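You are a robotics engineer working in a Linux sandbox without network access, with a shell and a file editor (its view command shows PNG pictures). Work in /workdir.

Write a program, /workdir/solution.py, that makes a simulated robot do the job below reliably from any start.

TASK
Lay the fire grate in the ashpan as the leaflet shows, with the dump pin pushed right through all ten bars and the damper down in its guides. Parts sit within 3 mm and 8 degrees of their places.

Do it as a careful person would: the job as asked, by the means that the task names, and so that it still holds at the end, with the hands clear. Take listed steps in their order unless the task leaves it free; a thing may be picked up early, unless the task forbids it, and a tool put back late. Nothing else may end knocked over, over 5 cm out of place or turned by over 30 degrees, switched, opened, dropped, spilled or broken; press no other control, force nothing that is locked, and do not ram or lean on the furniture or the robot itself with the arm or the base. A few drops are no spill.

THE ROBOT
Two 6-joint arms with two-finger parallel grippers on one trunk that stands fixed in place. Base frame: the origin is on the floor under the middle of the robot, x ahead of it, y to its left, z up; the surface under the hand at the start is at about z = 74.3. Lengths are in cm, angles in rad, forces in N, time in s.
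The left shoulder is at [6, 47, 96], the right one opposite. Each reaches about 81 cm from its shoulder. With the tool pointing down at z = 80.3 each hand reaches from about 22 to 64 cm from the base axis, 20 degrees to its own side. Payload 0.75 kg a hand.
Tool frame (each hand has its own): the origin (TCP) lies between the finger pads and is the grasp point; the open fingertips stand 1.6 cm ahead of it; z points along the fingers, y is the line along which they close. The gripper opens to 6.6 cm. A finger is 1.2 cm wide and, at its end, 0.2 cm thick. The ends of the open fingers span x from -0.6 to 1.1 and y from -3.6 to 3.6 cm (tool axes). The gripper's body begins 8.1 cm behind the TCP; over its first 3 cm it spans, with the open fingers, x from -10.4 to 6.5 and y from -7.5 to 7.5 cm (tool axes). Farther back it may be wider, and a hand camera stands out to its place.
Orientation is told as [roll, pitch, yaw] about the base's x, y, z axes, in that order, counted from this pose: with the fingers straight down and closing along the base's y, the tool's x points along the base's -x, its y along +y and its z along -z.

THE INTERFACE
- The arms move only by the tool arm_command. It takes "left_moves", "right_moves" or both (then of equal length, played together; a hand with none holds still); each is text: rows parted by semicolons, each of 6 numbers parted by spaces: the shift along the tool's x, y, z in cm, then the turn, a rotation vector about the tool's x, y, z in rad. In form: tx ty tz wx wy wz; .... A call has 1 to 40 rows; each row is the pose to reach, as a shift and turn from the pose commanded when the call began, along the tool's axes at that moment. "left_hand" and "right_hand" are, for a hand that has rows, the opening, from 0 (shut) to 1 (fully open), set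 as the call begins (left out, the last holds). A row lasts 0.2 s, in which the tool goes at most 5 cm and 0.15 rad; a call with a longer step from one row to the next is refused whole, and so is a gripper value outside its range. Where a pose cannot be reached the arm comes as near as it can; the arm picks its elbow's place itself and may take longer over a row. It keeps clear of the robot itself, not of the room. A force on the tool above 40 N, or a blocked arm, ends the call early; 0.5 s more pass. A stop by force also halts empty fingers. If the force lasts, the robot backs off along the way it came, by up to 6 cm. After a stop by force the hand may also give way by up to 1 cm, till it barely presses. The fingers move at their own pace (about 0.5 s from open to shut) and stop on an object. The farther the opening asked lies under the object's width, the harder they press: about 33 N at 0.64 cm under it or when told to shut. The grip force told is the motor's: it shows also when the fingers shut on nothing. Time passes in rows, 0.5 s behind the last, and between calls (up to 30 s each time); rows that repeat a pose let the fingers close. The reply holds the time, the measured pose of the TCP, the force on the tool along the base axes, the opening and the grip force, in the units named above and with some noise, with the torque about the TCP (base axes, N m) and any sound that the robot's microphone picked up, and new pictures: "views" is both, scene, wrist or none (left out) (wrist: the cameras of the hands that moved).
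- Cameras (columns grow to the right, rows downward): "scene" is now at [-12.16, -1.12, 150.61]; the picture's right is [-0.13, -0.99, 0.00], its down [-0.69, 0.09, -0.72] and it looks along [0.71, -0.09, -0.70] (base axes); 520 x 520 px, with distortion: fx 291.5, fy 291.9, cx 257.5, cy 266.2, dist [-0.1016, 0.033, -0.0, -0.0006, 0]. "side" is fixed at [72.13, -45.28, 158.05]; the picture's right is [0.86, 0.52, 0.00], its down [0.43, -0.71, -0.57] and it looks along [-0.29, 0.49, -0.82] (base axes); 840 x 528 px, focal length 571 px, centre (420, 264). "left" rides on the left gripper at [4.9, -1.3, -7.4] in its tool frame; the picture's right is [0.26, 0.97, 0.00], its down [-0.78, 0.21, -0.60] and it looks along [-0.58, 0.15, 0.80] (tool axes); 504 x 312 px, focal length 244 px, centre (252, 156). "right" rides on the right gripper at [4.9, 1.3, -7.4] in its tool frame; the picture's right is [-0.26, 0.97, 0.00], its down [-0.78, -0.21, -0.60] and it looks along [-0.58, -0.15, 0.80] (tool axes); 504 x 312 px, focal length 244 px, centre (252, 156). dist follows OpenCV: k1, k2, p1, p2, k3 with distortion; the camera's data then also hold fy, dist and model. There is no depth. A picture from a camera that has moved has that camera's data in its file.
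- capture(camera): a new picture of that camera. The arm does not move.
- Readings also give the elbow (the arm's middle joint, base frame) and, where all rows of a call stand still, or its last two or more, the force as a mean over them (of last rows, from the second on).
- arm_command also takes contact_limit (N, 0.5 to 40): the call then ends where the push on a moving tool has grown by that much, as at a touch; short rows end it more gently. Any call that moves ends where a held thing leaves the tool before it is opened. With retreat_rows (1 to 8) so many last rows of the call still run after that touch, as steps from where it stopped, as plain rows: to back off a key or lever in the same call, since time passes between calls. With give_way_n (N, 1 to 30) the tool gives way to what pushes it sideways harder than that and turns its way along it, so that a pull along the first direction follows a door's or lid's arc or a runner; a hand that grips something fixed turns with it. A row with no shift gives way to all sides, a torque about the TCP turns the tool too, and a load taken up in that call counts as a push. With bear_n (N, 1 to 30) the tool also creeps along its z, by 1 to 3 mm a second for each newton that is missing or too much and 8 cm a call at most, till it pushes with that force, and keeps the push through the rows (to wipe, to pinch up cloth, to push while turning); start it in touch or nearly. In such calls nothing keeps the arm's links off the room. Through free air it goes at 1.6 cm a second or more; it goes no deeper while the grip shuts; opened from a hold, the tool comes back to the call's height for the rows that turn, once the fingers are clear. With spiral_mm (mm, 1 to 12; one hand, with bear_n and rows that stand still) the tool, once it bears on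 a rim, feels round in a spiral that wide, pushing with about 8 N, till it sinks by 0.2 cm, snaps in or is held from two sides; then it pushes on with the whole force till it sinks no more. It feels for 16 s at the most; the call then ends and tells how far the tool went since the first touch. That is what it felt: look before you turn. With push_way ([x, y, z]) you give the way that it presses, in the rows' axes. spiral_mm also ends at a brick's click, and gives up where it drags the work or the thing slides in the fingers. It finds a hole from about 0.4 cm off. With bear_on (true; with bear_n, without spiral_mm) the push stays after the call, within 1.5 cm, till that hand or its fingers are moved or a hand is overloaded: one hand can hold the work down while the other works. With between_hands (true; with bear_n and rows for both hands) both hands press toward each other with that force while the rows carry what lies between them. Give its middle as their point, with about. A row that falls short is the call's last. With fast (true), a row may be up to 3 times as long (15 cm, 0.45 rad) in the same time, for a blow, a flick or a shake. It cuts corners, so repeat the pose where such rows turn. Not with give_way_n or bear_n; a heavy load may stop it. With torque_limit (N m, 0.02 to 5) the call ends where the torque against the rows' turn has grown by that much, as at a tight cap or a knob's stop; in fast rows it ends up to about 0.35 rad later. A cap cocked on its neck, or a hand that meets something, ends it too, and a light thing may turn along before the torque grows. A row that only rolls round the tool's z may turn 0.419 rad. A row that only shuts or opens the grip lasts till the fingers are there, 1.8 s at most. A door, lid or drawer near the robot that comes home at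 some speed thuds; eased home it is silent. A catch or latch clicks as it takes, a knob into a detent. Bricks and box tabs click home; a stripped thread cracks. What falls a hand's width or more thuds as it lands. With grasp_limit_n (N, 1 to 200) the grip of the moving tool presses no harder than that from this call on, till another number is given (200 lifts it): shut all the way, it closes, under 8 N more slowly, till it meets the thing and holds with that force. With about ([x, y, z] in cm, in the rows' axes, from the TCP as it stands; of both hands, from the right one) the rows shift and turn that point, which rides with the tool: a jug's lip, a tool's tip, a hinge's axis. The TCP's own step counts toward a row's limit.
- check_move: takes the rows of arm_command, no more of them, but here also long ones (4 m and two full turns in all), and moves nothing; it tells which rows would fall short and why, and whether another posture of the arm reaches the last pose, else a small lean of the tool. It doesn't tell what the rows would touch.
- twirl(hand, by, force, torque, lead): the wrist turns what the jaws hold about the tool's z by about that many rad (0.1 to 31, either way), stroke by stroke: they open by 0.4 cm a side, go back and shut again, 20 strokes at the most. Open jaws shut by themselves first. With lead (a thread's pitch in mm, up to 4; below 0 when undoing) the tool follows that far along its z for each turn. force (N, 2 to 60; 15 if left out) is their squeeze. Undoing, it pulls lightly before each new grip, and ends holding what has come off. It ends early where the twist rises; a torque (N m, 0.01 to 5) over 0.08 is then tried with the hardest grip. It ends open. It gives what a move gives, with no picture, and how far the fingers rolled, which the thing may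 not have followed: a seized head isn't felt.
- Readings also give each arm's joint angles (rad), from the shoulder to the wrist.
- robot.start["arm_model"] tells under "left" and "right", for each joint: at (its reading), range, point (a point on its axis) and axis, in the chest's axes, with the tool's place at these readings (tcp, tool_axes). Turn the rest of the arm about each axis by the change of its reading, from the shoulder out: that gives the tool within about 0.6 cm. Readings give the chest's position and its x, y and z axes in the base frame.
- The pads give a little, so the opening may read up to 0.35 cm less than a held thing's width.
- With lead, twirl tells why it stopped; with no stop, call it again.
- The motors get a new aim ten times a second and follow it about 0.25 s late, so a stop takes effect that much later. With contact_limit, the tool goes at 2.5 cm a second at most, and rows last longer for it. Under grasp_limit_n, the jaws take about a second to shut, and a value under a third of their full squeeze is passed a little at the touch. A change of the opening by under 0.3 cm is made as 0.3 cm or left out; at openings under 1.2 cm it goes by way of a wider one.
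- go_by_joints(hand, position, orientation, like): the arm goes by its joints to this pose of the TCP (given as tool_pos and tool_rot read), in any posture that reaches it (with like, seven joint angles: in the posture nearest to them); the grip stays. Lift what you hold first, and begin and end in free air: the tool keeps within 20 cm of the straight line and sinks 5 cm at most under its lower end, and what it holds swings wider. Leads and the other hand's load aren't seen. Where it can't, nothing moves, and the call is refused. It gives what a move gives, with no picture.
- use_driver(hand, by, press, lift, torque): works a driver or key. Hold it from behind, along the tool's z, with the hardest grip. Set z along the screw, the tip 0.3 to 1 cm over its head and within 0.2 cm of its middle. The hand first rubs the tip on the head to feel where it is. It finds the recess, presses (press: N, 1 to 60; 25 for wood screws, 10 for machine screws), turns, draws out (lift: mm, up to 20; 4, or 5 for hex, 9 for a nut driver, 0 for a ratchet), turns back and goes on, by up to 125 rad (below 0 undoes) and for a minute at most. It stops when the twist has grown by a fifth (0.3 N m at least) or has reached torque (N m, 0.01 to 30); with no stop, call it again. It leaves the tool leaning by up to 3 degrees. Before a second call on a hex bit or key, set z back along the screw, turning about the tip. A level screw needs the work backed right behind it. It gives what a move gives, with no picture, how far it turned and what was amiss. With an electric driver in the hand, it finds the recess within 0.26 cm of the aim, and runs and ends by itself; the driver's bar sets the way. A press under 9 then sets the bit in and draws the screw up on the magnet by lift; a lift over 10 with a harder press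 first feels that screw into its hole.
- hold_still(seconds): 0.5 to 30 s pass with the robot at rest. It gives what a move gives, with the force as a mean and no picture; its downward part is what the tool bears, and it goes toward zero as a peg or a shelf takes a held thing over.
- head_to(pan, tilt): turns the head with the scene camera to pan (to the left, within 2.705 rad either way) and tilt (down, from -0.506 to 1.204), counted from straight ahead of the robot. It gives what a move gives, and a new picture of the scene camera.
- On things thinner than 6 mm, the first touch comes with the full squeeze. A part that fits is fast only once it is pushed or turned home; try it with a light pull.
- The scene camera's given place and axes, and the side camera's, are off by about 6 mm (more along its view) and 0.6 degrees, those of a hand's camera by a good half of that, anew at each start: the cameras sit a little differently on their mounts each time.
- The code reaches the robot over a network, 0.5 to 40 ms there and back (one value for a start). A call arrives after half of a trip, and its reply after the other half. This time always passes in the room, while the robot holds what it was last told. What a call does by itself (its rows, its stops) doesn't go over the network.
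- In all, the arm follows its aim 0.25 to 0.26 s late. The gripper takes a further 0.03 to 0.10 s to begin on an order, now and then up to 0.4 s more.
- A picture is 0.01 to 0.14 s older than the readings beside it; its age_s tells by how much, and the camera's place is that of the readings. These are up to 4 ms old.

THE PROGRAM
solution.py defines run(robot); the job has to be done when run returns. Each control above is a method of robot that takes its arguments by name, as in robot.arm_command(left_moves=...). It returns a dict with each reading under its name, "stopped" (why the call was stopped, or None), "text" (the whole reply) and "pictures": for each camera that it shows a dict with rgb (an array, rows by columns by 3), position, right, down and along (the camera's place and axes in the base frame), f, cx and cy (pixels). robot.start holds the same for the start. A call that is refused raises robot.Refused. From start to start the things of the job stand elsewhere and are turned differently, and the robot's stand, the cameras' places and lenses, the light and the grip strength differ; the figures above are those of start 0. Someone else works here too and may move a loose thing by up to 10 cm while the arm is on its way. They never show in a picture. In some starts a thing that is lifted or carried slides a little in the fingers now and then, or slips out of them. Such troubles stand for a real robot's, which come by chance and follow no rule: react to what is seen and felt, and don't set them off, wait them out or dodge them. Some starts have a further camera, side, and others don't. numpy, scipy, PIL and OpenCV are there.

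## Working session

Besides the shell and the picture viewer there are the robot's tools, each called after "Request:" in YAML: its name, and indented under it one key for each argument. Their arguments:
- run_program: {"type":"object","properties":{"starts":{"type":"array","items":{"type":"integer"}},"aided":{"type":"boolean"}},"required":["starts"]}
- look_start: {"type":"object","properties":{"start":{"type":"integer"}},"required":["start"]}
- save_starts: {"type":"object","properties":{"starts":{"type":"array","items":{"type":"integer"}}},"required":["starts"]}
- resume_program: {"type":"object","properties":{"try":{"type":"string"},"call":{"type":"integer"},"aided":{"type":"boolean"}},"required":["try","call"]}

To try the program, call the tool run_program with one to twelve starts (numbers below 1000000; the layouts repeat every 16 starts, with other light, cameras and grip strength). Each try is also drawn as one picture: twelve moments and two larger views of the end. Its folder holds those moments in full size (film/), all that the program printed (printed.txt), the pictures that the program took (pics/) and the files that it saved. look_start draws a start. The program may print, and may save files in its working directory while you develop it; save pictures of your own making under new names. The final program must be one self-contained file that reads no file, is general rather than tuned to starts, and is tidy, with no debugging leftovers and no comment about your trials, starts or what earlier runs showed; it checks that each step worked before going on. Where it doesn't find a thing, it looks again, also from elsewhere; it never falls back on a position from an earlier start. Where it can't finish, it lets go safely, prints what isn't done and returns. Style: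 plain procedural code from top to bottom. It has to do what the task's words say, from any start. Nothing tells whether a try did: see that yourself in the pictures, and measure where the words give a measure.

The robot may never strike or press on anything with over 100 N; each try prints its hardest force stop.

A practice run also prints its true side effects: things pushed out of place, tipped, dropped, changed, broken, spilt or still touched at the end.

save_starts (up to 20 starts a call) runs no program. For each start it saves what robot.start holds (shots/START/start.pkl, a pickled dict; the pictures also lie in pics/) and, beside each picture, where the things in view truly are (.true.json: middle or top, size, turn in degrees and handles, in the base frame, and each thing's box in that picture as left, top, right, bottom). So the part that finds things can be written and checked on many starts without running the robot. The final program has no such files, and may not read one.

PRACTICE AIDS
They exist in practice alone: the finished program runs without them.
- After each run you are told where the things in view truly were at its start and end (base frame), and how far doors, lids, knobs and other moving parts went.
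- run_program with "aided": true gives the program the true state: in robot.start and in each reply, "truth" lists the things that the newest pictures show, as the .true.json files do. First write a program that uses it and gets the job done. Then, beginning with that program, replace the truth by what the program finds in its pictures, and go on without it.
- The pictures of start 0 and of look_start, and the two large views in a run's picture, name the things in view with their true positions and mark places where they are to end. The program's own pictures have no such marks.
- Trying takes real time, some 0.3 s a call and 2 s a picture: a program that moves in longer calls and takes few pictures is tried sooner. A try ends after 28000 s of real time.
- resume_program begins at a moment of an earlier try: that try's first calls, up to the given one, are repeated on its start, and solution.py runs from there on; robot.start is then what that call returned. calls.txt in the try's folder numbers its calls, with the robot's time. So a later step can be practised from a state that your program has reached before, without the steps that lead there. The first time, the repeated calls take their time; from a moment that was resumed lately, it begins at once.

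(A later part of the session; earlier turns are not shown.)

View /workdir/tmp/m0.png

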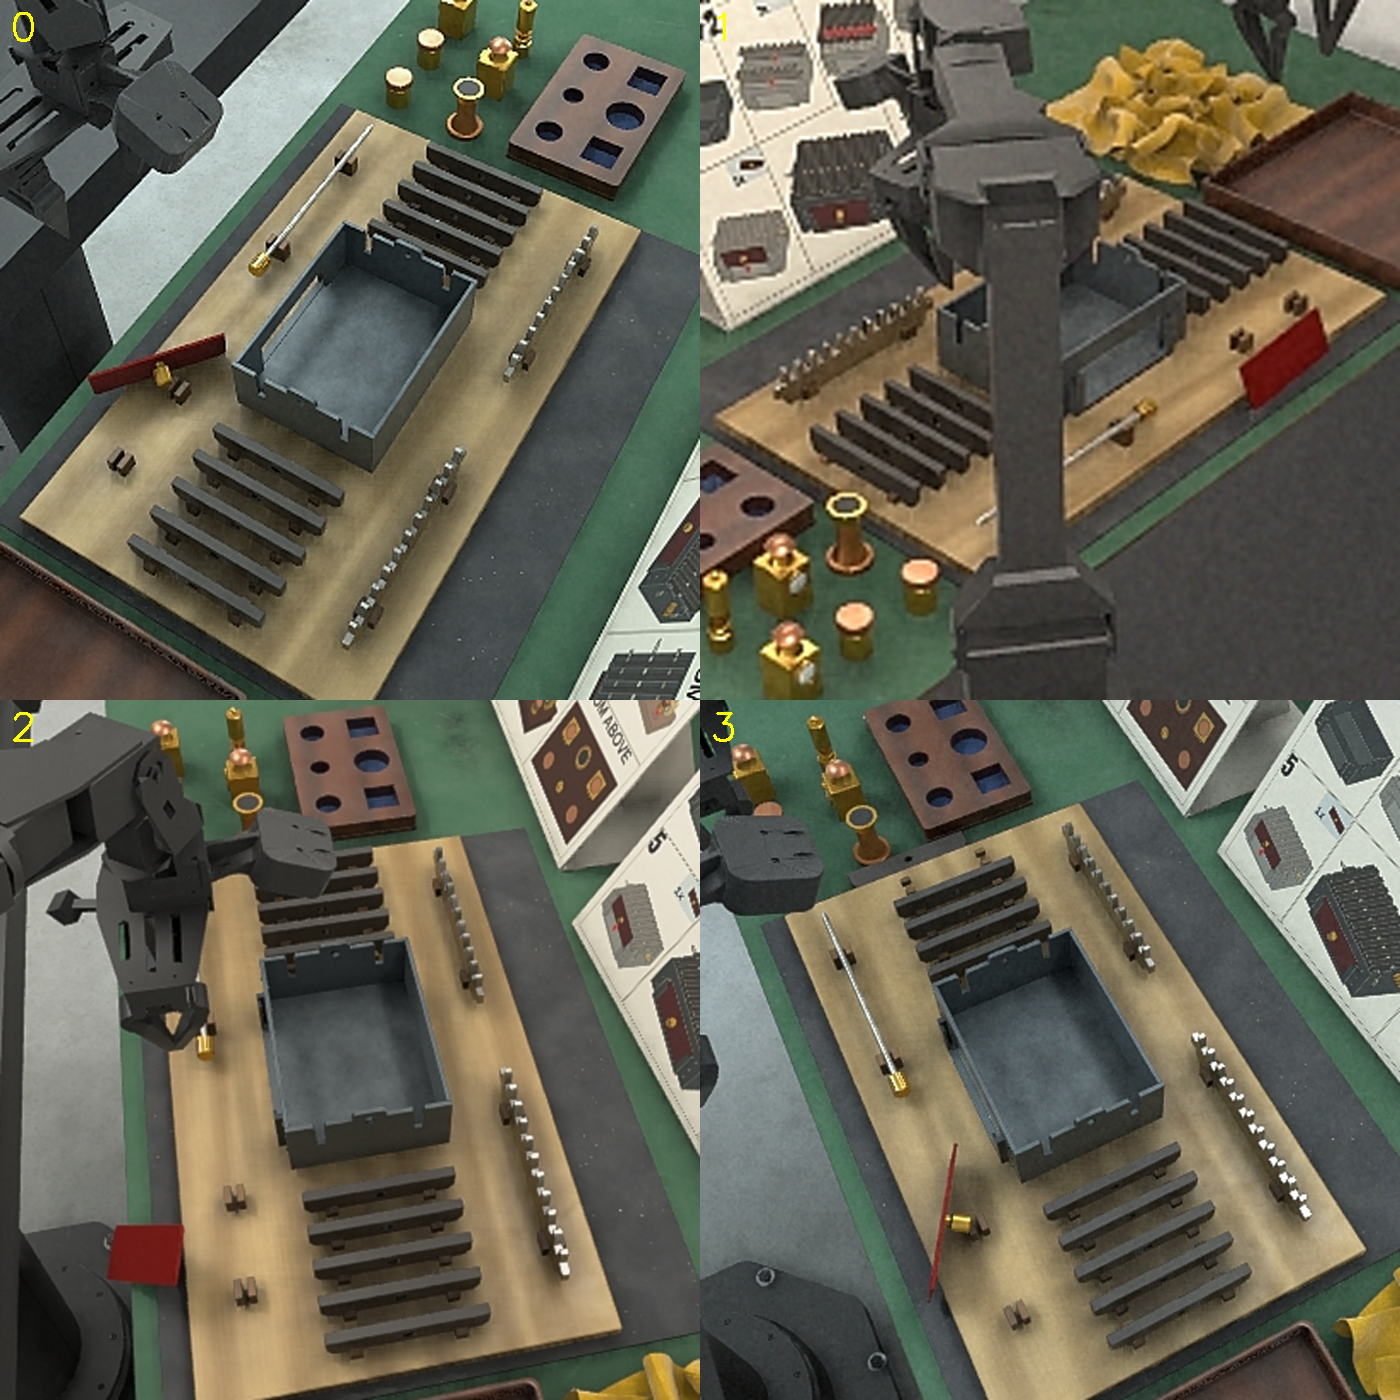

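View /workdir/tmp/m1.png

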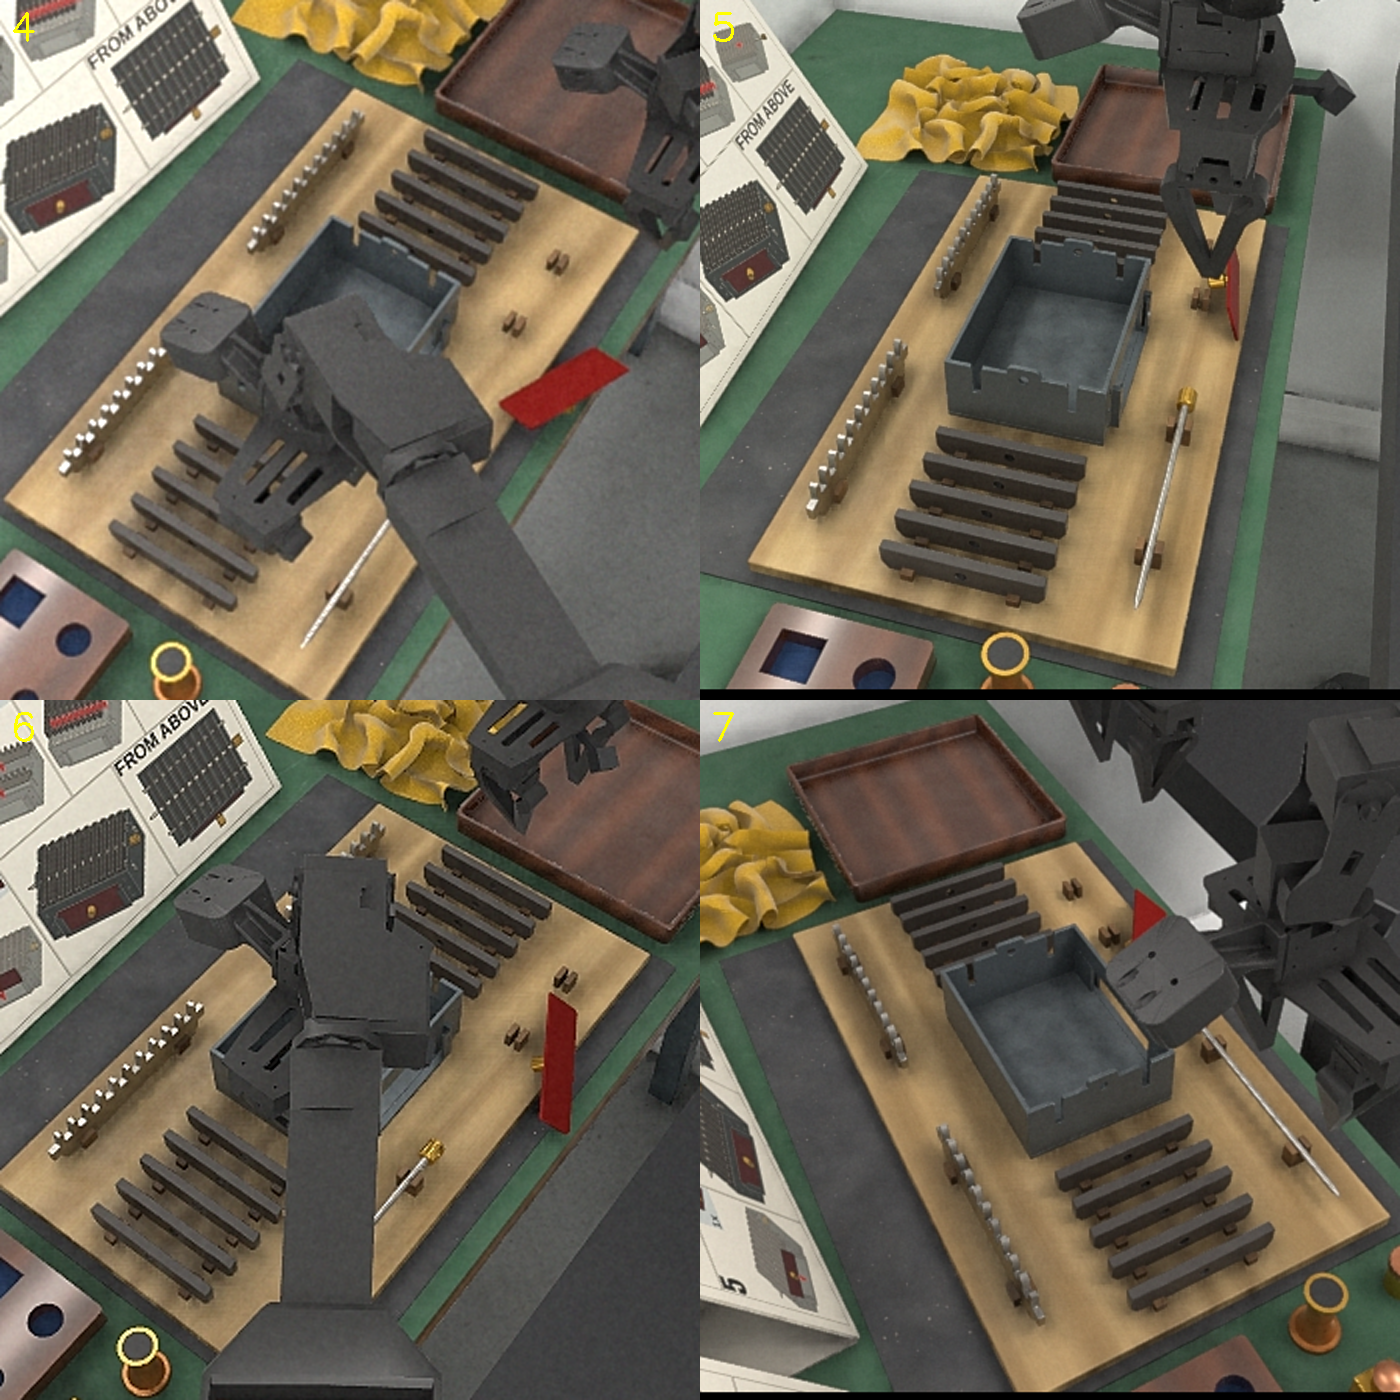

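View /workdir/tmp/m2.png

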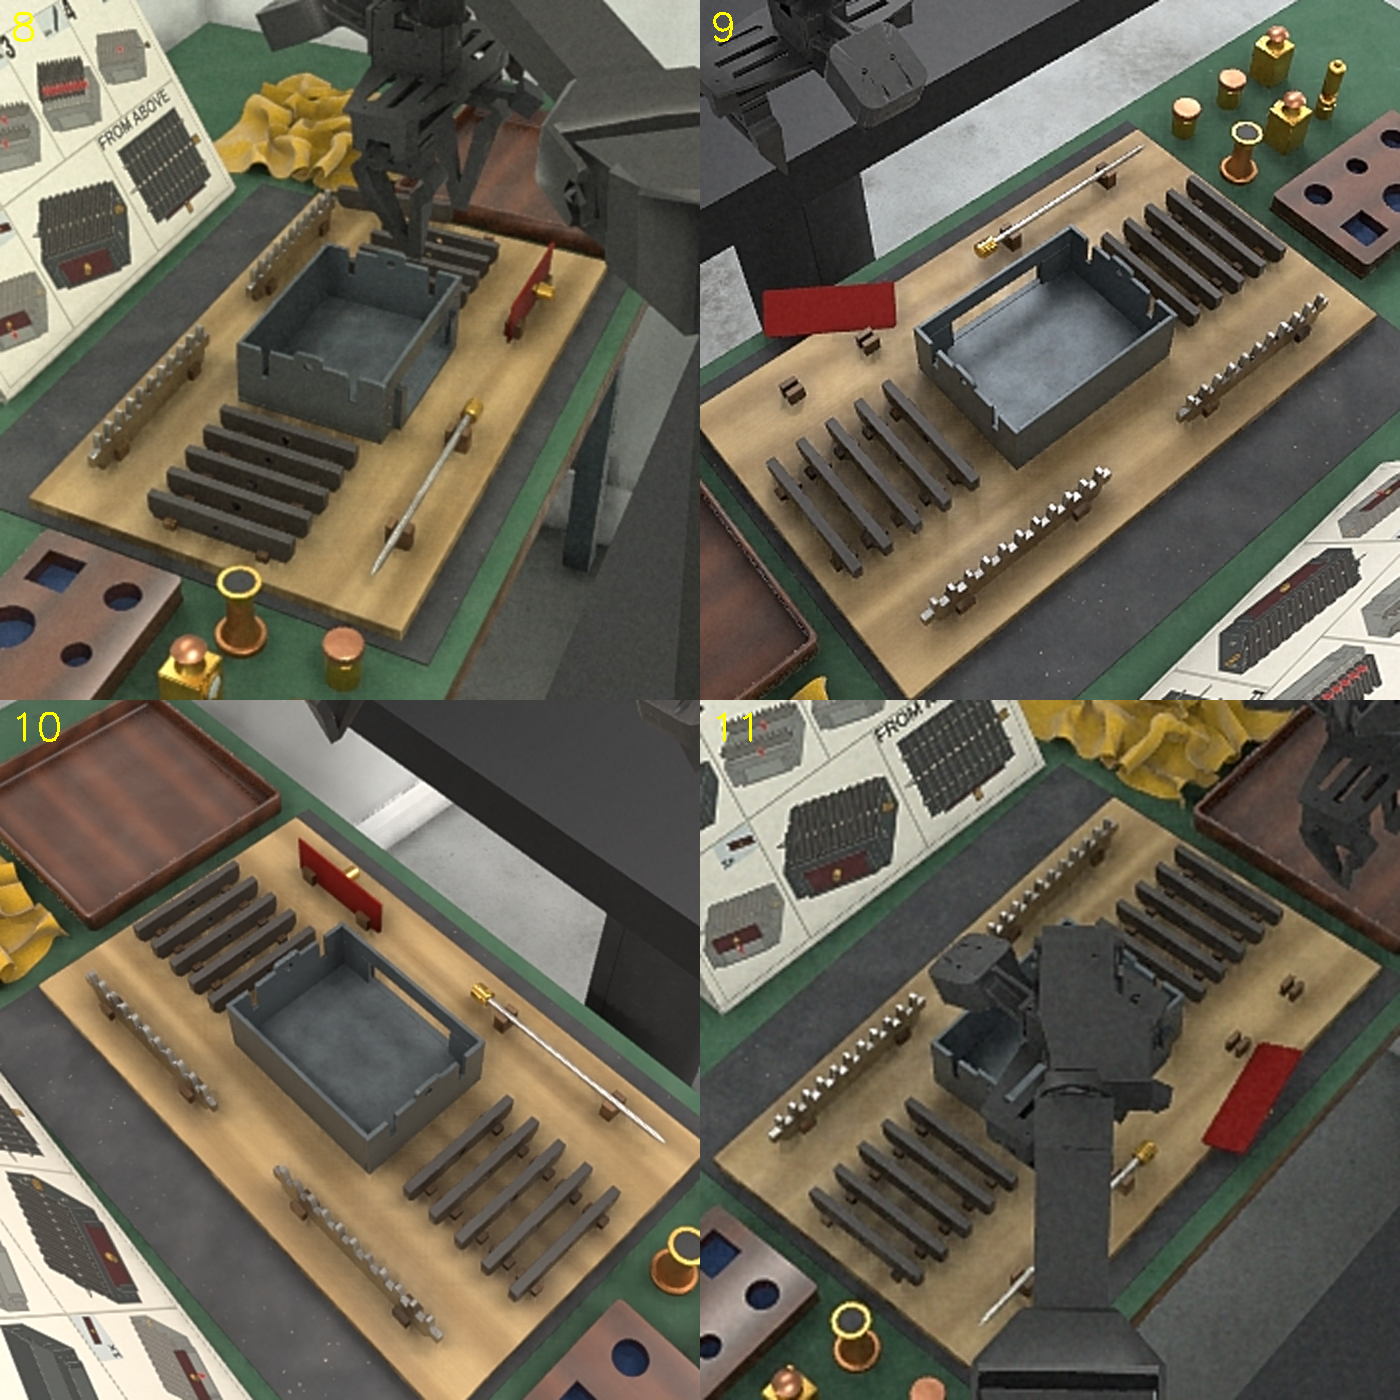

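View /workdir/tmp/m3.png

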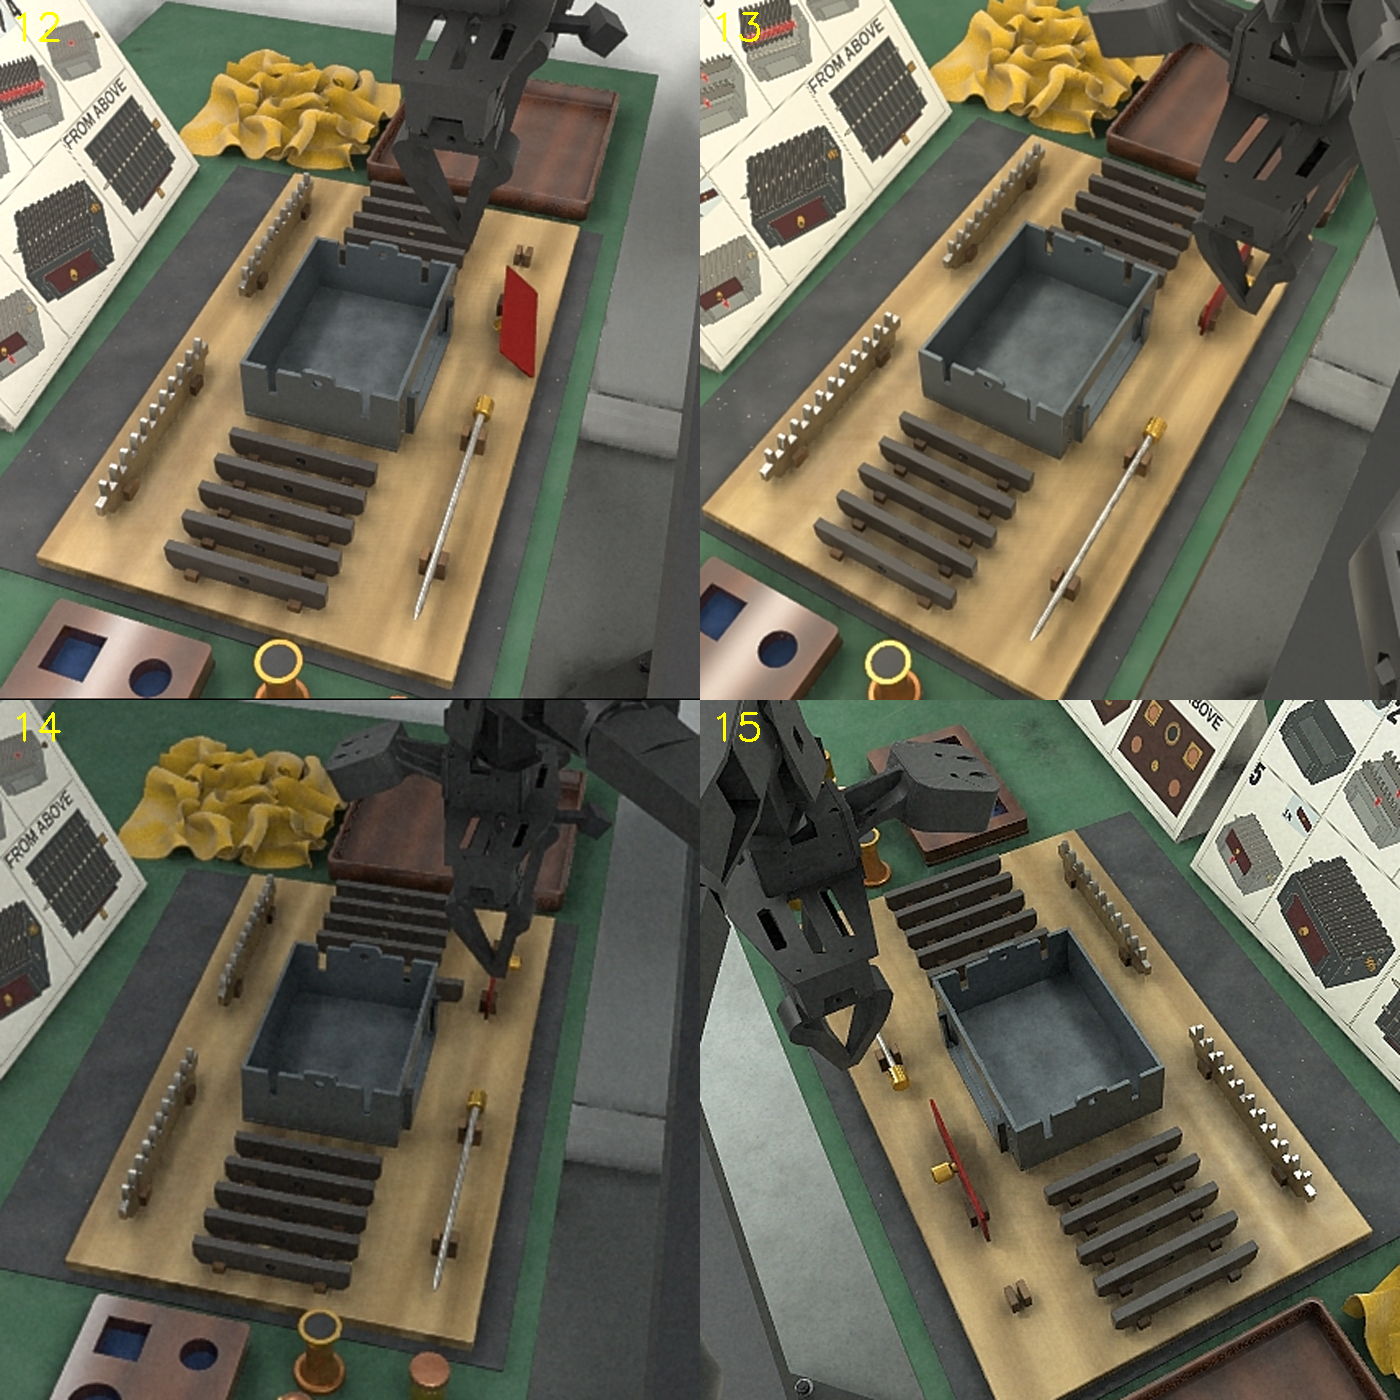

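Request:
save_starts:
  starts: [16,17,18,19,20,21,22,23,24,25,26,27,28,29,30,31]

```text
shots/16: start.pkl, pics/000_scene.true.json, pics/000_right.true.json, pics/000_left.true.json, pics/000_side.true.json
shots/17: start.pkl, pics/000_scene.true.json, pics/000_right.true.json, pics/000_left.true.json, pics/000_side.true.json
shots/18: start.pkl, pics/000_scene.true.json, pics/000_right.true.json, pics/000_left.true.json, pics/000_side.true.json
shots/19: start.pkl, pics/000_scene.true.json, pics/000_right.true.json, pics/000_left.true.json, pics/000_side.true.json
shots/20: start.pkl, pics/000_scene.true.json, pics/000_right.true.json, pics/000_left.true.json, pics/000_side.true.json
shots/21: start.pkl, pics/000_scene.true.json, pics/000_right.true.json, pics/000_left.true.json, pics/000_side.true.json
shots/22: start.pkl, pics/000_scene.true.json, pics/000_right.true.json, pics/000_left.true.json, pics/000_side.true.json
shots/23: start.pkl, pics/000_scene.true.json, pics/000_right.true.json, pics/000_left.true.json, pics/000_side.true.json
shots/24: start.pkl, pics/000_scene.true.json, pics/000_right.true.json, pics/000_left.true.json, pics/000_side.true.json
shots/25: start.pkl, pics/000_scene.true.json, pics/000_right.true.json, pics/000_left.true.json, pics/000_side.true.json
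shots/26: start.pkl, pics/000_scene.true.json, pics/000_right.true.json, pics/000_left.true.json, pics/000_side.true.json
shots/27: start.pkl, pics/000_scene.true.json, pics/000_right.true.json, pics/000_left.true.json, pics/000_side.true.json
shots/28: start.pkl, pics/000_scene.true.json, pics/000_right.true.json, pics/000_left.true.json, pics/000_side.true.json
shots/29: start.pkl, pics/000_scene.true.json, pics/000_right.true.json, pics/000_left.true.json, pics/000_side.true.json
shots/30: start.pkl, pics/000_scene.true.json, pics/000_right.true.json, pics/000_left.true.json, pics/000_side.true.json
shots/31: start.pkl, pics/000_scene.true.json, pics/000_right.true.json, pics/000_left.true.json, pics/000_side.true.json
```

```bash
cd /workdir; python3 -c "
import pickle,json,glob
for s in range(16):
  for s2 in (s,s+16):
    th={}
    for f in glob.glob(f'shots/{s2}/pics/*.true.json'):
        for t in json.load(open(f))['things']:
            th[(t['name'],tuple(t['centre']))]=t
    d=pickle.load(open(f'shots/{s2}/start.pkl','rb'))
    print(s2,len(d['pictures']),[ (t['name'],t['centre'],t['yaw'],t['tilt']) for t in th.values() if t['name'] in('damper','dump pin') or (t['name']=='fire bar' and t['yaw']!=-90)], d['pictures']['scene']['f'])
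"
cat > solution.py <<'E'
import numpy as np, pickle
from scipy.spatial.transform import Rotation as Rot
R0=np.diag([-1.,1,-1])
def rpy(r): return Rot.from_euler('xyz',r).as_matrix()@R0
LOG=[]
def run(robot):
    cmd={h:[np.array(robot.start[h+'_tool_pos']),rpy(robot.start[h+'_tool_rot'])] for h in('left','right')}
    def move(h,p,R,views='none',hold=2,**kw):
        p0,Rc=cmd[h]; d=Rc.T@(np.array(p)-p0); w=Rot.from_matrix(Rc.T@R).as_rotvec()
        n=max(1,int(np.ceil(max(np.linalg.norm(d)/3,np.linalg.norm(w)/0.12))))
        rows=[np.r_[d,w]*(i+1)/n for i in range(n)]+[np.r_[d,w]]*hold
        r=robot.arm_command(**{h+'_moves':';'.join(' '.join('%.4f'%v for v in x) for x in rows)},views=views,**kw)
        cmd[h]=[np.array(p,float),R]
        LOG.append(dict(h=h,p=np.array(p),R=R,r=r))
        print(h,'cmd',np.round(p,2),'got',r[h+'_tool_pos'],r[h+'_tool_rot'],r[h+'_wrist_force'],r['stopped'])
        return r
    r=move('left',[35,32,105],rpy([0,0,0]))
    print(r['text'])
    print(r.keys())
    for p,e in [([45,-15,95],[0,0,0]),([45,0,98],[0,0,0]),([38,0,88],[0,0,0]),([32,0,84],[0,0,0]),([32,-6,82],[0,0,0]),([32,6,84],[0,0,0]),([38,0,92],[0,0,0]),([45,0,88],[0,0,0]),([46,-8,87],[0,0,0]),
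                ([46,-18,84],[0,0,0]),([56,-13,84],[0,0,0]),([56,-20,83],[0,0,0]),([50,-20,95],[0,0,0]),([62,-5,100],[0,-0.5,0]),([60,-12,100],[0,-0.5,0]),([46,-20,92],[0,0,0.8]),([46,-13,86],[0,0,1.57]),([46,-26,83],[0,0,1.57]),([46,-13,90],[0,0,1.57]),([46,4,87],[0,0,1.57]),([38,0,87],[0,0,1.57]),([36,-10,86],[0,0,1.2]),([30,-15,84],[0,0,0]),([30,-30,105],[0,0,0])]:
        r=move('right',p,rpy(e),'wrist')
    for p,e in [([33,20,95],[0,0,0]),([31,6,83],[0,0,0]),([31,21,83],[0,0,0]),([46,26,84],[0,0,-1.57]),([46,14,87],[0,0,-1.57]),([46,-3,87],[0,0,-1.57]),([35,32,105],[0,0,0])]:
        r=move('left',p,rpy(e),'wrist')
    r=robot.capture(camera='scene'); print(r.keys(), r['text']); LOG.append(dict(r=r))
    r=move('right',[30,-30,105],rpy([0,0,0]),'wrist',right_hand=0.0,hold=5)
    r=move('right',[30,-30,105],rpy([0,0,0]),'wrist',right_hand=0.25,hold=5)
    r=robot.hold_still(seconds=1); print(r['text'])
    print(robot.check_move(right_moves='-40 0 20 0 0 0'))
    pickle.dump(LOG,open('log.pkl','wb'))
E
```

```text
0 4 [('damper', [32.9, -10.9, 77.4], 52.0, 13), ('dump pin', [33.4, 13.5, 77.2], 0.0, 90)] 291.5
16 4 [('damper', [32.9, -10.9, 77.4], 52.0, 13), ('dump pin', [33.4, 13.5, 77.2], 0.0, 90)] 261.7
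1 4 [('damper', [30.8, -11.3, 76.0], 93.0, 22), ('dump pin', [33.4, 13.5, 77.2], 0.0, 90)] 237.9
17 4 [('damper', [30.8, -11.3, 76.0], 93.0, 22), ('dump pin', [33.4, 13.5, 77.2], 0.0, 90)] 297.4
2 4 [('damper', [27.9, -19.4, 75.7], -40.0, 111), ('dump pin', [33.4, 8.5, 77.2], 0.0, 90)] 240.6
18 4 [('damper', [27.9, -19.4, 75.7], -40.0, 111), ('dump pin', [33.4, 8.5, 77.2], 0.0, 90)] 277.1
3 4 [('fire bar', [48.3, 23.4, 74.6], 90.0, 99), ('damper', [38.0, -15.4, 77.4], 59.0, 13), ('dump pin', [38.4, 8.5, 77.2], 0.0, 90)] 248.8
19 4 [('fire bar', [48.4, 23.3, 74.6], 90.0, 99), ('damper', [38.0, -15.4, 77.4], 59.0, 13), ('dump pin', [38.4, 8.5, 77.2], 0.0, 90)] 220.1
4 4 [('damper', [37.5, -2.6, 75.1], -110.0, 73), ('dump pin', [43.4, 18.5, 77.2], 0.0, 90)] 240.0
20 4 [('damper', [37.5, -2.6, 75.1], -110.0, 73), ('dump pin', [43.4, 18.5, 77.2], 0.0, 90)] 247.4
5 4 [('damper', [32.7, -12.3, 77.3], 97.0, 17), ('dump pin', [33.4, 13.5, 77.2], 0.0, 90)] 255.5
21 4 [('damper', [32.7, -12.4, 77.3], 97.0, 17), ('dump pin', [33.4, 13.5, 77.2], 0.0, 90)] 288.1
6 4 [('damper', [30.6, -15.3, 76.2], 120.0, 39), ('dump pin', [33.4, 8.5, 77.2], 0.0, 90)] 248.5
22 4 [('damper', [30.6, -15.3, 76.2], 120.0, 39), ('dump pin', [33.4, 8.5, 77.2], 0.0, 90)] 243.6
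7 4 [('damper', [32.4, -3.1, 76.3], 58.0, 47), ('dump pin', [33.4, 18.5, 77.2], 0.0, 90)] 230.9
23 4 [('damper', [32.4, -3.1, 76.3], 58.0, 47), ('dump pin', [33.4, 18.5, 77.2], 0.0, 90)] 285.6
8 4 [('fire bar', [52.8, -31.2, 76.7], -82.0, 0), ('damper', [33.4, -20.0, 77.7], -90.0, 2), ('dump pin', [33.4, 8.5, 77.2], 0.0, 90)] 282.4
24 4 [('fire bar', [52.8, -31.2, 76.7], -82.0, 0), ('damper', [33.4, -20.0, 77.7], -90.0, 2), ('dump pin', [33.4, 8.5, 77.2], 0.0, 90)] 268.7
9 4 [('damper', [29.1, -11.4, 75.4], -125.0, 69), ('dump pin', [33.4, 13.5, 77.2], 0.0, 90)] 291.1
25 4 [('damper', [29.1, -11.4, 75.4], -125.0, 69), ('dump pin', [33.4, 13.5, 77.2], 0.0, 90)] 214.8
10 4 [('damper', [33.4, -20.0, 77.7], -90.0, 2), ('dump pin', [33.4, 8.5, 77.2], 0.0, 90)] 293.3
26 4 [('damper', [33.4, -20.0, 77.7], -90.0, 2), ('dump pin', [33.4, 8.5, 77.2], 0.0, 90)] 233.4
11 4 [('damper', [34.9, -12.5, 75.4], -79.0, 69), ('dump pin', [38.4, 8.5, 77.2], 0.0, 90)] 226.6
27 4 [('damper', [34.8, -12.5, 75.4], -79.0, 69), ('dump pin', [38.4, 8.5, 77.2], 0.0, 90)] 288.1
12 4 [('damper', [33.5, -3.4, 76.3], 99.0, 47), ('dump pin', [33.4, 18.5, 77.2], 0.0, 90)] 220.1
28 4 [('damper', [33.5, -3.4, 76.3], 99.0, 47), ('dump pin', [33.4, 18.5, 77.2], 0.0, 90)] 233.8
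13 4 [('damper', [33.4, -15.0, 77.7], -90.0, 2), ('dump pin', [33.4, 13.5, 77.2], 0.0, 90)] 220.2
29 4 [('damper', [33.4, -15.0, 77.7], -90.0, 2), ('dump pin', [33.4, 13.5, 77.2], 0.0, 90)] 214.2
14 4 [('fire bar', [43.2, -11.2, 76.7], 92.0, 0), ('damper', [33.4, -15.0, 77.7], -90.0, 2), ('dump pin', [33.4, 13.5, 77.2], 0.0, 90)] 246.3
30 4 [('fire bar', [43.2, -11.2, 76.7], 92.0, 0), ('damper', [33.4, -15.0, 77.7], -90.0, 2), ('dump pin', [33.4, 13.5, 77.2], 0.0, 90)] 241.1
15 4 [('damper', [33.6, -2.6, 77.7], -92.0, 2), ('dump pin', [33.4, 18.5, 77.2], 0.0, 90)] 231.3
31 4 [('damper', [33.6, -2.6, 77.7], -92.0, 2), ('dump pin', [33.4, 18.5, 77.2], 0.0, 90)] 288.4
```

Request:
run_program:
  starts: [13]
  aided: true

```text
start 13: the program ran to its end; ended at 71 s after 37 calls; force stops 0; side effects: none; picture: runs/003_start13/film.png
truly, at the start (base frame, cm): notched bearer middle [58.5, 13.5, 77.4], turned -90.0 degrees; notched bearer middle [58.5, -13.5, 77.4], turned -90.0 degrees; fire bar middle [46.0, 12.8, 76.7], turned -90.0 degrees; fire bar middle [46.0, 15.7, 76.7], turned -90.0 degrees; fire bar middle [46.0, 18.6, 76.7], turned -90.0 degrees; fire bar middle [46.0, 21.5, 76.7], turned -90.0 degrees; fire bar middle [46.0, 24.4, 76.7], turned -90.0 degrees; fire bar middle [46.0, -12.8, 76.7], turned -90.0 degrees; fire bar middle [46.0, -15.7, 76.7], turned -90.0 degrees; fire bar middle [46.0, -18.6, 76.7], turned -90.0 degrees; fire bar middle [46.0, -21.5, 76.7], turned -90.0 degrees; fire bar middle [46.0, -24.4, 76.7], turned -90.0 degrees; damper middle [33.4, -15.0, 77.7], turned -90.0 degrees; dump pin middle [33.4, 13.5, 77.2], turned 0.0 degrees; ashpan middle [45.6, 0.0, 79.0], turned -90.0 degrees; grate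 kit board middle [46.0, 0.0, 75.9], turned -90.0 degrees
truly, at the end (base frame, cm): notched bearer middle [58.5, 13.5, 77.4], turned -90.0 degrees; notched bearer middle [58.5, -13.5, 77.4], turned -90.0 degrees; fire bar middle [46.0, 12.8, 76.7], turned -90.0 degrees; fire bar middle [46.0, 15.7, 76.7], turned -90.0 degrees; fire bar middle [46.0, 18.6, 76.7], turned -90.0 degrees; fire bar middle [46.0, 21.5, 76.7], turned -90.0 degrees; fire bar middle [46.0, 24.4, 76.7], turned -90.0 degrees; fire bar middle [46.0, -12.8, 76.7], turned -90.0 degrees; fire bar middle [46.0, -15.7, 76.7], turned -90.0 degrees; fire bar middle [46.0, -18.6, 76.7], turned -90.0 degrees; fire bar middle [46.0, -21.5, 76.7], turned -90.0 degrees; fire bar middle [46.0, -24.4, 76.7], turned -90.0 degrees; damper middle [33.4, -15.0, 77.7], turned -90.0 degrees; dump pin middle [33.4, 13.5, 77.2], turned 0.0 degrees; engine lamp middle [40.3, 38.5, 77.3], turned -90.0 degrees; whistle middle [40.5, 45.0, 77.7], turned -90.0 degrees
s the last pose from here; it does with the tool turned by [0.367, -0.367, -0.035] rad about the base axes)', 'right hand would fall short': 'row 1 (row 1: joint 2 at its end (1 is at the shoulder); short by 3.5 cm and 0.0 rad; no clear posture reaches the last pose from here; it does with the tool turned by [0.367, -0.367, -0.035] rad about the base axes)', 'truth': [{'name': 'notched bearer', 'centre': [58.5, 13.5, 77.4], 'size': [19.0, 0.6, 3.8], 'yaw': -90.0, 'tilt': 0, 'foot_top_z': [75.5, 79.3]}, {'name': 'notched bearer', 'centre': [58.5, -13.5, 77.4], 'size': [19.0, 0.6, 3.8], 'yaw': -90.0, 'tilt': 0, 'foot_top_z': [75.5, 79.3]}, {'name': 'fire bar', 'centre': [46.0, 12.8, 76.7], 'size': [0.9, 12.4, 2.4], 'yaw': -90.0, 'tilt': 0, 'foot_top_z': [75.5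, 77.9]}, {'name': 'fire bar', 'centre': [46.0, 15.7, 76.7], 'size': [0.9, 12.4, 2.4], 'yaw': -90.0, 'tilt': 0, 'foot_top_z': [75.5, 77.9]}, {'name': 'fire bar', 'centre': [46.0, 18.6, 76.7], 'size': [0.9, 12.4, 2.4], 'yaw': -90.0, 'tilt': 0, 'foot_top_z': [75.5, 77.9]}, {'name': 'fire bar', 'centre': [46.0, 21.5, 76.7], 'size': [0.9, 12.4, 2.4], 'yaw': -90.0, 'tilt': 0, 'foot_top_z': [75.5, 77.9]}, {'name': 'fire bar', 'centre': [46.0, 24.4, 76.7], 'size': [0.9, 12.4, 2.4], 'yaw': -90.0, 'tilt': 0, 'foot_top_z': [75.5, 77.9]}, {'name': 'fire bar', 'centre': [46.0, -12.8, 76.7], 'size': [0.9, 12.4, 2.4], 'yaw': -90.0, 'tilt': 0, 'foot_top_z': [75.5, 77.9]}, {'name': 'fire bar', 'centre': [46.0, -15.7, 76.7], 'size': [0.9, 12.4, 2.4], 'yaw': -90.0, 'tilt': 0, 'foot_top_z': [75.5, 77.9]}, {'name': 'fire bar', 'centre': [46.0, -18.6, 76.7], 'size': [0.9, 12.4, 2.4], 'yaw': -90.0, 'tilt': 0, 'foot_top_z': [75.5, 77.9]}, {'name': 'fire bar', 'centre': [46.0, -21.5, 76.7], 'size': [0.9, 12.4, 2.4], 'yaw': -90.0, 'tilt': 0, 'foot_top_z': [75.5, 77.9]}, {'name': 'fire bar', 'centre': [46.0, -24.4, 76.7], 'size': [0.9, 12.4, 2.4], 'yaw': -90.0, 'tilt': 0, 'foot_top_z': [75.5, 77.9]}, {'name': 'damper', 'centre': [33.4, -15.0, 77.7], 'size': [12.0, 2.4, 4.4], 'yaw': -90.0, 'tilt': 2, 'foot_top_z': [75.4, 79.9]}, {'name': 'dump pin', 'centre': [33.4, 13.5, 77.2], 'size': [1.6, 1.6, 21.8], 'yaw': 0.0, 'tilt': 90, 'foot_top_z': [76.3, 78.1]}, {'name': 'engine lamp', 'centre': [40.3, 38.5, 77.3], 'size': [3.2, 3.5, 6.6], 'yaw': -90.0, 'tilt': 0, 'foot_top_z': [74.0, 80.6]}, {'name': 'whistle', 'centre': [40.5, 45.0, 77.7], 'size': [2.0, 2.0, 7.5], 'yaw': -90.0, 'tilt': 0, 'foot_top_z': [74.0, 81.5]}], 'pictures': {}}
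```

```bash
cd /workdir; ls runs/003_start13 runs/003_start13/pics | head -120 | tr '\n' ' '; cut -c1-260 runs/003_start13/printed.txt | head -120; head -5 runs/003_start13/calls.txt | cut -c1-300
```

```text
runs/003_start13: calls.txt film film.png log.pkl pics printed.txt solution.py  runs/003_start13/pics: 000_left.json 000_left.png 000_right.json 000_right.png 000_scene.json 000_scene.png 000_side.json 000_side.png 002_right.json 002_right.png 003_right.json 003_right.png 005_right.json 005_right.png 006_right.json 006_right.png 007_right.json 007_right.png 008_right.json 008_right.png 010_right.json 010_right.png 011_right.json 011_right.png 012_right.json 012_right.png 013_right.json 013_right.png 015_right.json 015_right.png 016_right.json 016_right.png 017_right.json 017_right.png 019_right.json 019_right.png 020_right.json 020_right.png 021_right.json 021_right.png 023_right.json 023_right.png 024_right.json 024_right.png 025_right.json 025_right.png 027_right.json 027_right.png 028_right.json 028_right.png 029_right.json 029_right.png 031_right.json 031_right.png 032_right.json 032_right.png 034_left.json 034_left.png 035_left.json 035_left.png 036_left.json 036_left.png 038_left.json 038_left.png 039_left.json 039_left.png 041_left.json 041_left.png 042_left.json 042_left.png 044_scene.json 044_scene.png 045_right.json 045_right.png 046_right.json 046_right.png left cmd [ 35  32 105] got [35.13, 31.94, 104.6] [0.0, 0.018, 0.002] [13.4, -7.8, 5.6] None
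t: 2.6
left_tool_pos: [35.13, 31.94, 104.6]
left_tool_rot: [0.0, 0.018, 0.002]
left_wrist_force: [13.4, -7.8, 5.6]
left_mean force: [13.57, -7.62, 5.67]
left_ft_torque: [0.19, 0.2, 0.06]
left_opening: 6.6
left_finger_force: 0.1
left_joint angles: [0.473, -0.093, 0.0, 1.724, 0.009, 1.525, 0.473]
left_elbow: [8.79, 45.61, 126.39]
right_tool_pos: [32.38, -14.3, 103.42]
right_tool_rot: [-0.007, 0.007, 0.003]
right_wrist_force: [-0.5, -0.5, -0.8]
right_mean force: [-0.23, -0.38, -0.56]
right_ft_torque: [0.04, -0.19, -0.02]
right_opening: 6.6
right_finger_force: 0.1
right_joint angles: [0.892, 0.215, 0.0, 1.377, 0.002, 1.559, 0.888]
right_elbow: [13.68, -37.52, 124.0]
left joints allow a turn about the tool's z of: [3.491, -2.443]
chest position: [-0.02, 0.0, 95.99]
chest axes: [[1.0, 0.0, 0.0], [0.0, 1.0, 0.0], [0.0, 0.0, 1.0]]
head pan, tilt: [-0.094, 0.846]
dict_keys(['stopped', 'text', 't', 'left_tool_pos', 'left_tool_rot', 'left_wrist_force', 'left_mean force', 'left_ft_torque', 'left_opening', 'left_finger_force', 'left_joint angles', 'left_elbow', 'right_tool_pos', 'right_tool_rot', 'right_wrist_force', 'righ
right cmd [ 45 -15  95] got [44.76, -15.12, 95.15] [-0.002, 0.007, -0.004] [-17.0, -13.7, -4.1] None
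right cmd [45  0 98] got [45.15, -5.81, 97.08] [0.005, 0.0, -0.002] [-9.4, -11.7, -2.3] None
right cmd [38  0 88] got [37.83, -6.02, 85.32] [-0.023, 0.021, -0.001] [16.8, 20.4, -2.5] None
right cmd [32  0 84] got [31.86, -6.15, 81.63] [-0.023, 0.016, -0.001] [12.3, 18.0, -4.7] None
right cmd [32 -6 82] got [31.66, -11.79, 79.82] [-0.019, 0.016, -0.004] [10.5, 15.1, -5.8] None
right cmd [32  6 84] got [32.09, 0.15, 83.03] [0.002, -0.002, -0.002] [-12.2, -22.4, -0.5] None
right cmd [38  0 92] got [37.71, -5.88, 88.93] [-0.028, 0.021, -0.002] [0.9, 2.6, -7.8] None
right cmd [45  0 88] got [44.84, -5.62, 87.12] [0.001, -0.002, -0.002] [-18.6, -18.5, -2.7] None
right cmd [46 -8 87] got [45.71, -13.61, 84.17] [-0.019, 0.026, -0.002] [20.2, 17.4, -3.3] None
right cmd [ 46 -18  84] got [45.66, -23.57, 81.57] [-0.008, 0.028, -0.002] [17.8, 11.6, -5.1] None
right cmd [ 56 -13  84] got [55.73, -18.54, 83.06] [0.005, 0.003, -0.002] [-28.5, -16.0, -1.2] None
right cmd [ 56 -20  83] got [55.43, -25.69, 79.99] [-0.007, 0.037, -0.004] [26.2, 11.7, -4.7] None
right cmd [ 50 -20  95] got [50.02, -25.96, 92.42] [-0.003, 0.024, -0.002] [16.4, 7.3, -3.0] None
right cmd [ 62  -5 100] got [60.04, -13.18, 98.12] [0.006, -0.422, 0.0] [-19.3, -14.5, -4.9] None
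right cmd [ 60 -12 100] got [58.04, -19.98, 96.46] [-0.009, -0.398, 0.005] [25.0, 15.4, 4.9] None
right cmd [ 46 -20  92] got [43.6, -27.8, 90.34] [0.061, 0.061, 0.801] [12.7, 7.3, -3.1] None
right cmd [ 46 -13  86] got [42.84, -21.22, 85.62] [0.075, -0.004, 1.564] [-13.8, -9.8, 1.4] None
right cmd [ 46 -26  83] got [42.63, -33.8, 81.47] [0.096, -0.007, 1.567] [15.5, 5.9, -5.1] None
right cmd [ 46 -13  90] got [43.32, -21.21, 89.41] [0.068, -0.009, 1.571] [-14.4, -11.4, -1.8] None
right cmd [46  4 87] got [43.18, -4.13, 86.41] [0.068, -0.005, 1.569] [-23.4, -26.9, -2.6] None
right cmd [38  0 87] got [35.15, -8.06, 85.59] [0.086, 0.019, 1.571] [16.1, 18.8, -2.2] None
right cmd [ 36 -10  86] got [32.9, -18.06, 85.28] [0.072, 0.038, 1.208] [13.0, 13.7, -3.2] None
right cmd [ 30 -15  84] got [26.95, -23.04, 84.04] [-0.006, 0.082, 0.0] [11.8, 10.2, -4.4] None
right cmd [ 30 -30 105] got [28.33, -38.21, 104.66] [0.008, 0.092, -0.002] [0.3, 1.8, -8.9] None
left cmd [33 20 95] got [32.76, 20.25, 95.27] [-0.007, 0.004, 0.002] [-6.8, 7.0, 0.1] None
left cmd [31  6 83] got [31.04, 6.14, 83.48] [0.0, 0.004, 0.002] [-8.4, 15.5, 2.3] None
left cmd [31 21 83] got [30.94, 21.01, 82.42] [0.01, 0.016, 0.002] [10.9, -12.1, -4.8] None
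left cmd [46 26 84] got [45.67, 25.92, 84.14] [-0.006, -0.012, -1.572] [-15.1, 7.1, 0.5] None
left cmd [46 14 87] got [45.95, 14.17, 87.25] [-0.009, -0.012, -1.573] [-16.9, 14.3, -1.8] None
left cmd [46 -3 87] got [45.97, 3.15, 86.92] [-0.011, 0.0, -1.571] [-14.1, 14.9, -0.5] None
left cmd [ 35  32 105] got [35.28, 37.98, 104.52] [-0.01, 0.012, -0.002] [13.4, -5.4, 4.7] None
dict_keys(['stopped', 'text', 'taken', 'truth', 'pictures']) taken
right cmd [ 30 -30 105] got [28.45, -38.31, 105.06] [0.009, 0.08, -0.003] [4.6, 0.8, -1.6] None
right cmd [ 30 -30 105] got [28.47, -38.32, 105.05] [0.01, 0.08, -0.003] [0.2, -0.6, 1.3] None
t: 71.3
left_tool_pos: [35.21, 38.03, 104.47]
left_tool_rot: [-0.01, 0.014, 0.0]
left_wrist_force: [10.3, -3.8, 1.0]
left_mean force: [10.31, -3.5, 2.08]
left_ft_torque: [0.07, -0.07, -0.05]
left_opening: 6.6
left_finger_force: 0.2
left_joint angles: [0.29, -0.168, 0.0, 1.81, 0.014, 1.511, 0.286]
left_elbow: [6.8, 46.8, 126.59]
right_tool_pos: [28.47, -38.31, 105.04]
right_tool_rot: [0.01, 0.08, -0.003]
right_wrist_force: [1.0, 0.2, 0.2]
right_mean force: [0.31, -0.21, 0.68]
right_ft_torque: [-0.13, 0.02, 0.03]
right_opening: 1.6
right_finger_force: 0.0
right_joint angles: [0.339, -0.342, 0.0, 1.957, 0.037, 1.6, 0.342]
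right_elbow: [1.79, -48.49, 126.31]
chest position: [-0.02, 0.0, 95.99]
chest axes: [[1.0, 0.0, 0.0], [0.0, 1.0, 0.0], [0.0, 0.0, 1.0]]
head pan, tilt: [-0.094, 0.846]
{'stopped': None, 'text': 'right hand would fall short: row 1 (row 1: joint 2 at its end (1 is at the shoulder); short by 3.5 cm and 0.0 rad; no clear posture reaches the last pose from here; it does with the tool turned by [0.367, -0.367, -0.035] rad about th
1 2.6 s arm_command
2 4.7 s arm_command
3 6.1 s arm_command
4 8.0 s arm_command
5 9.5 s arm_command
```

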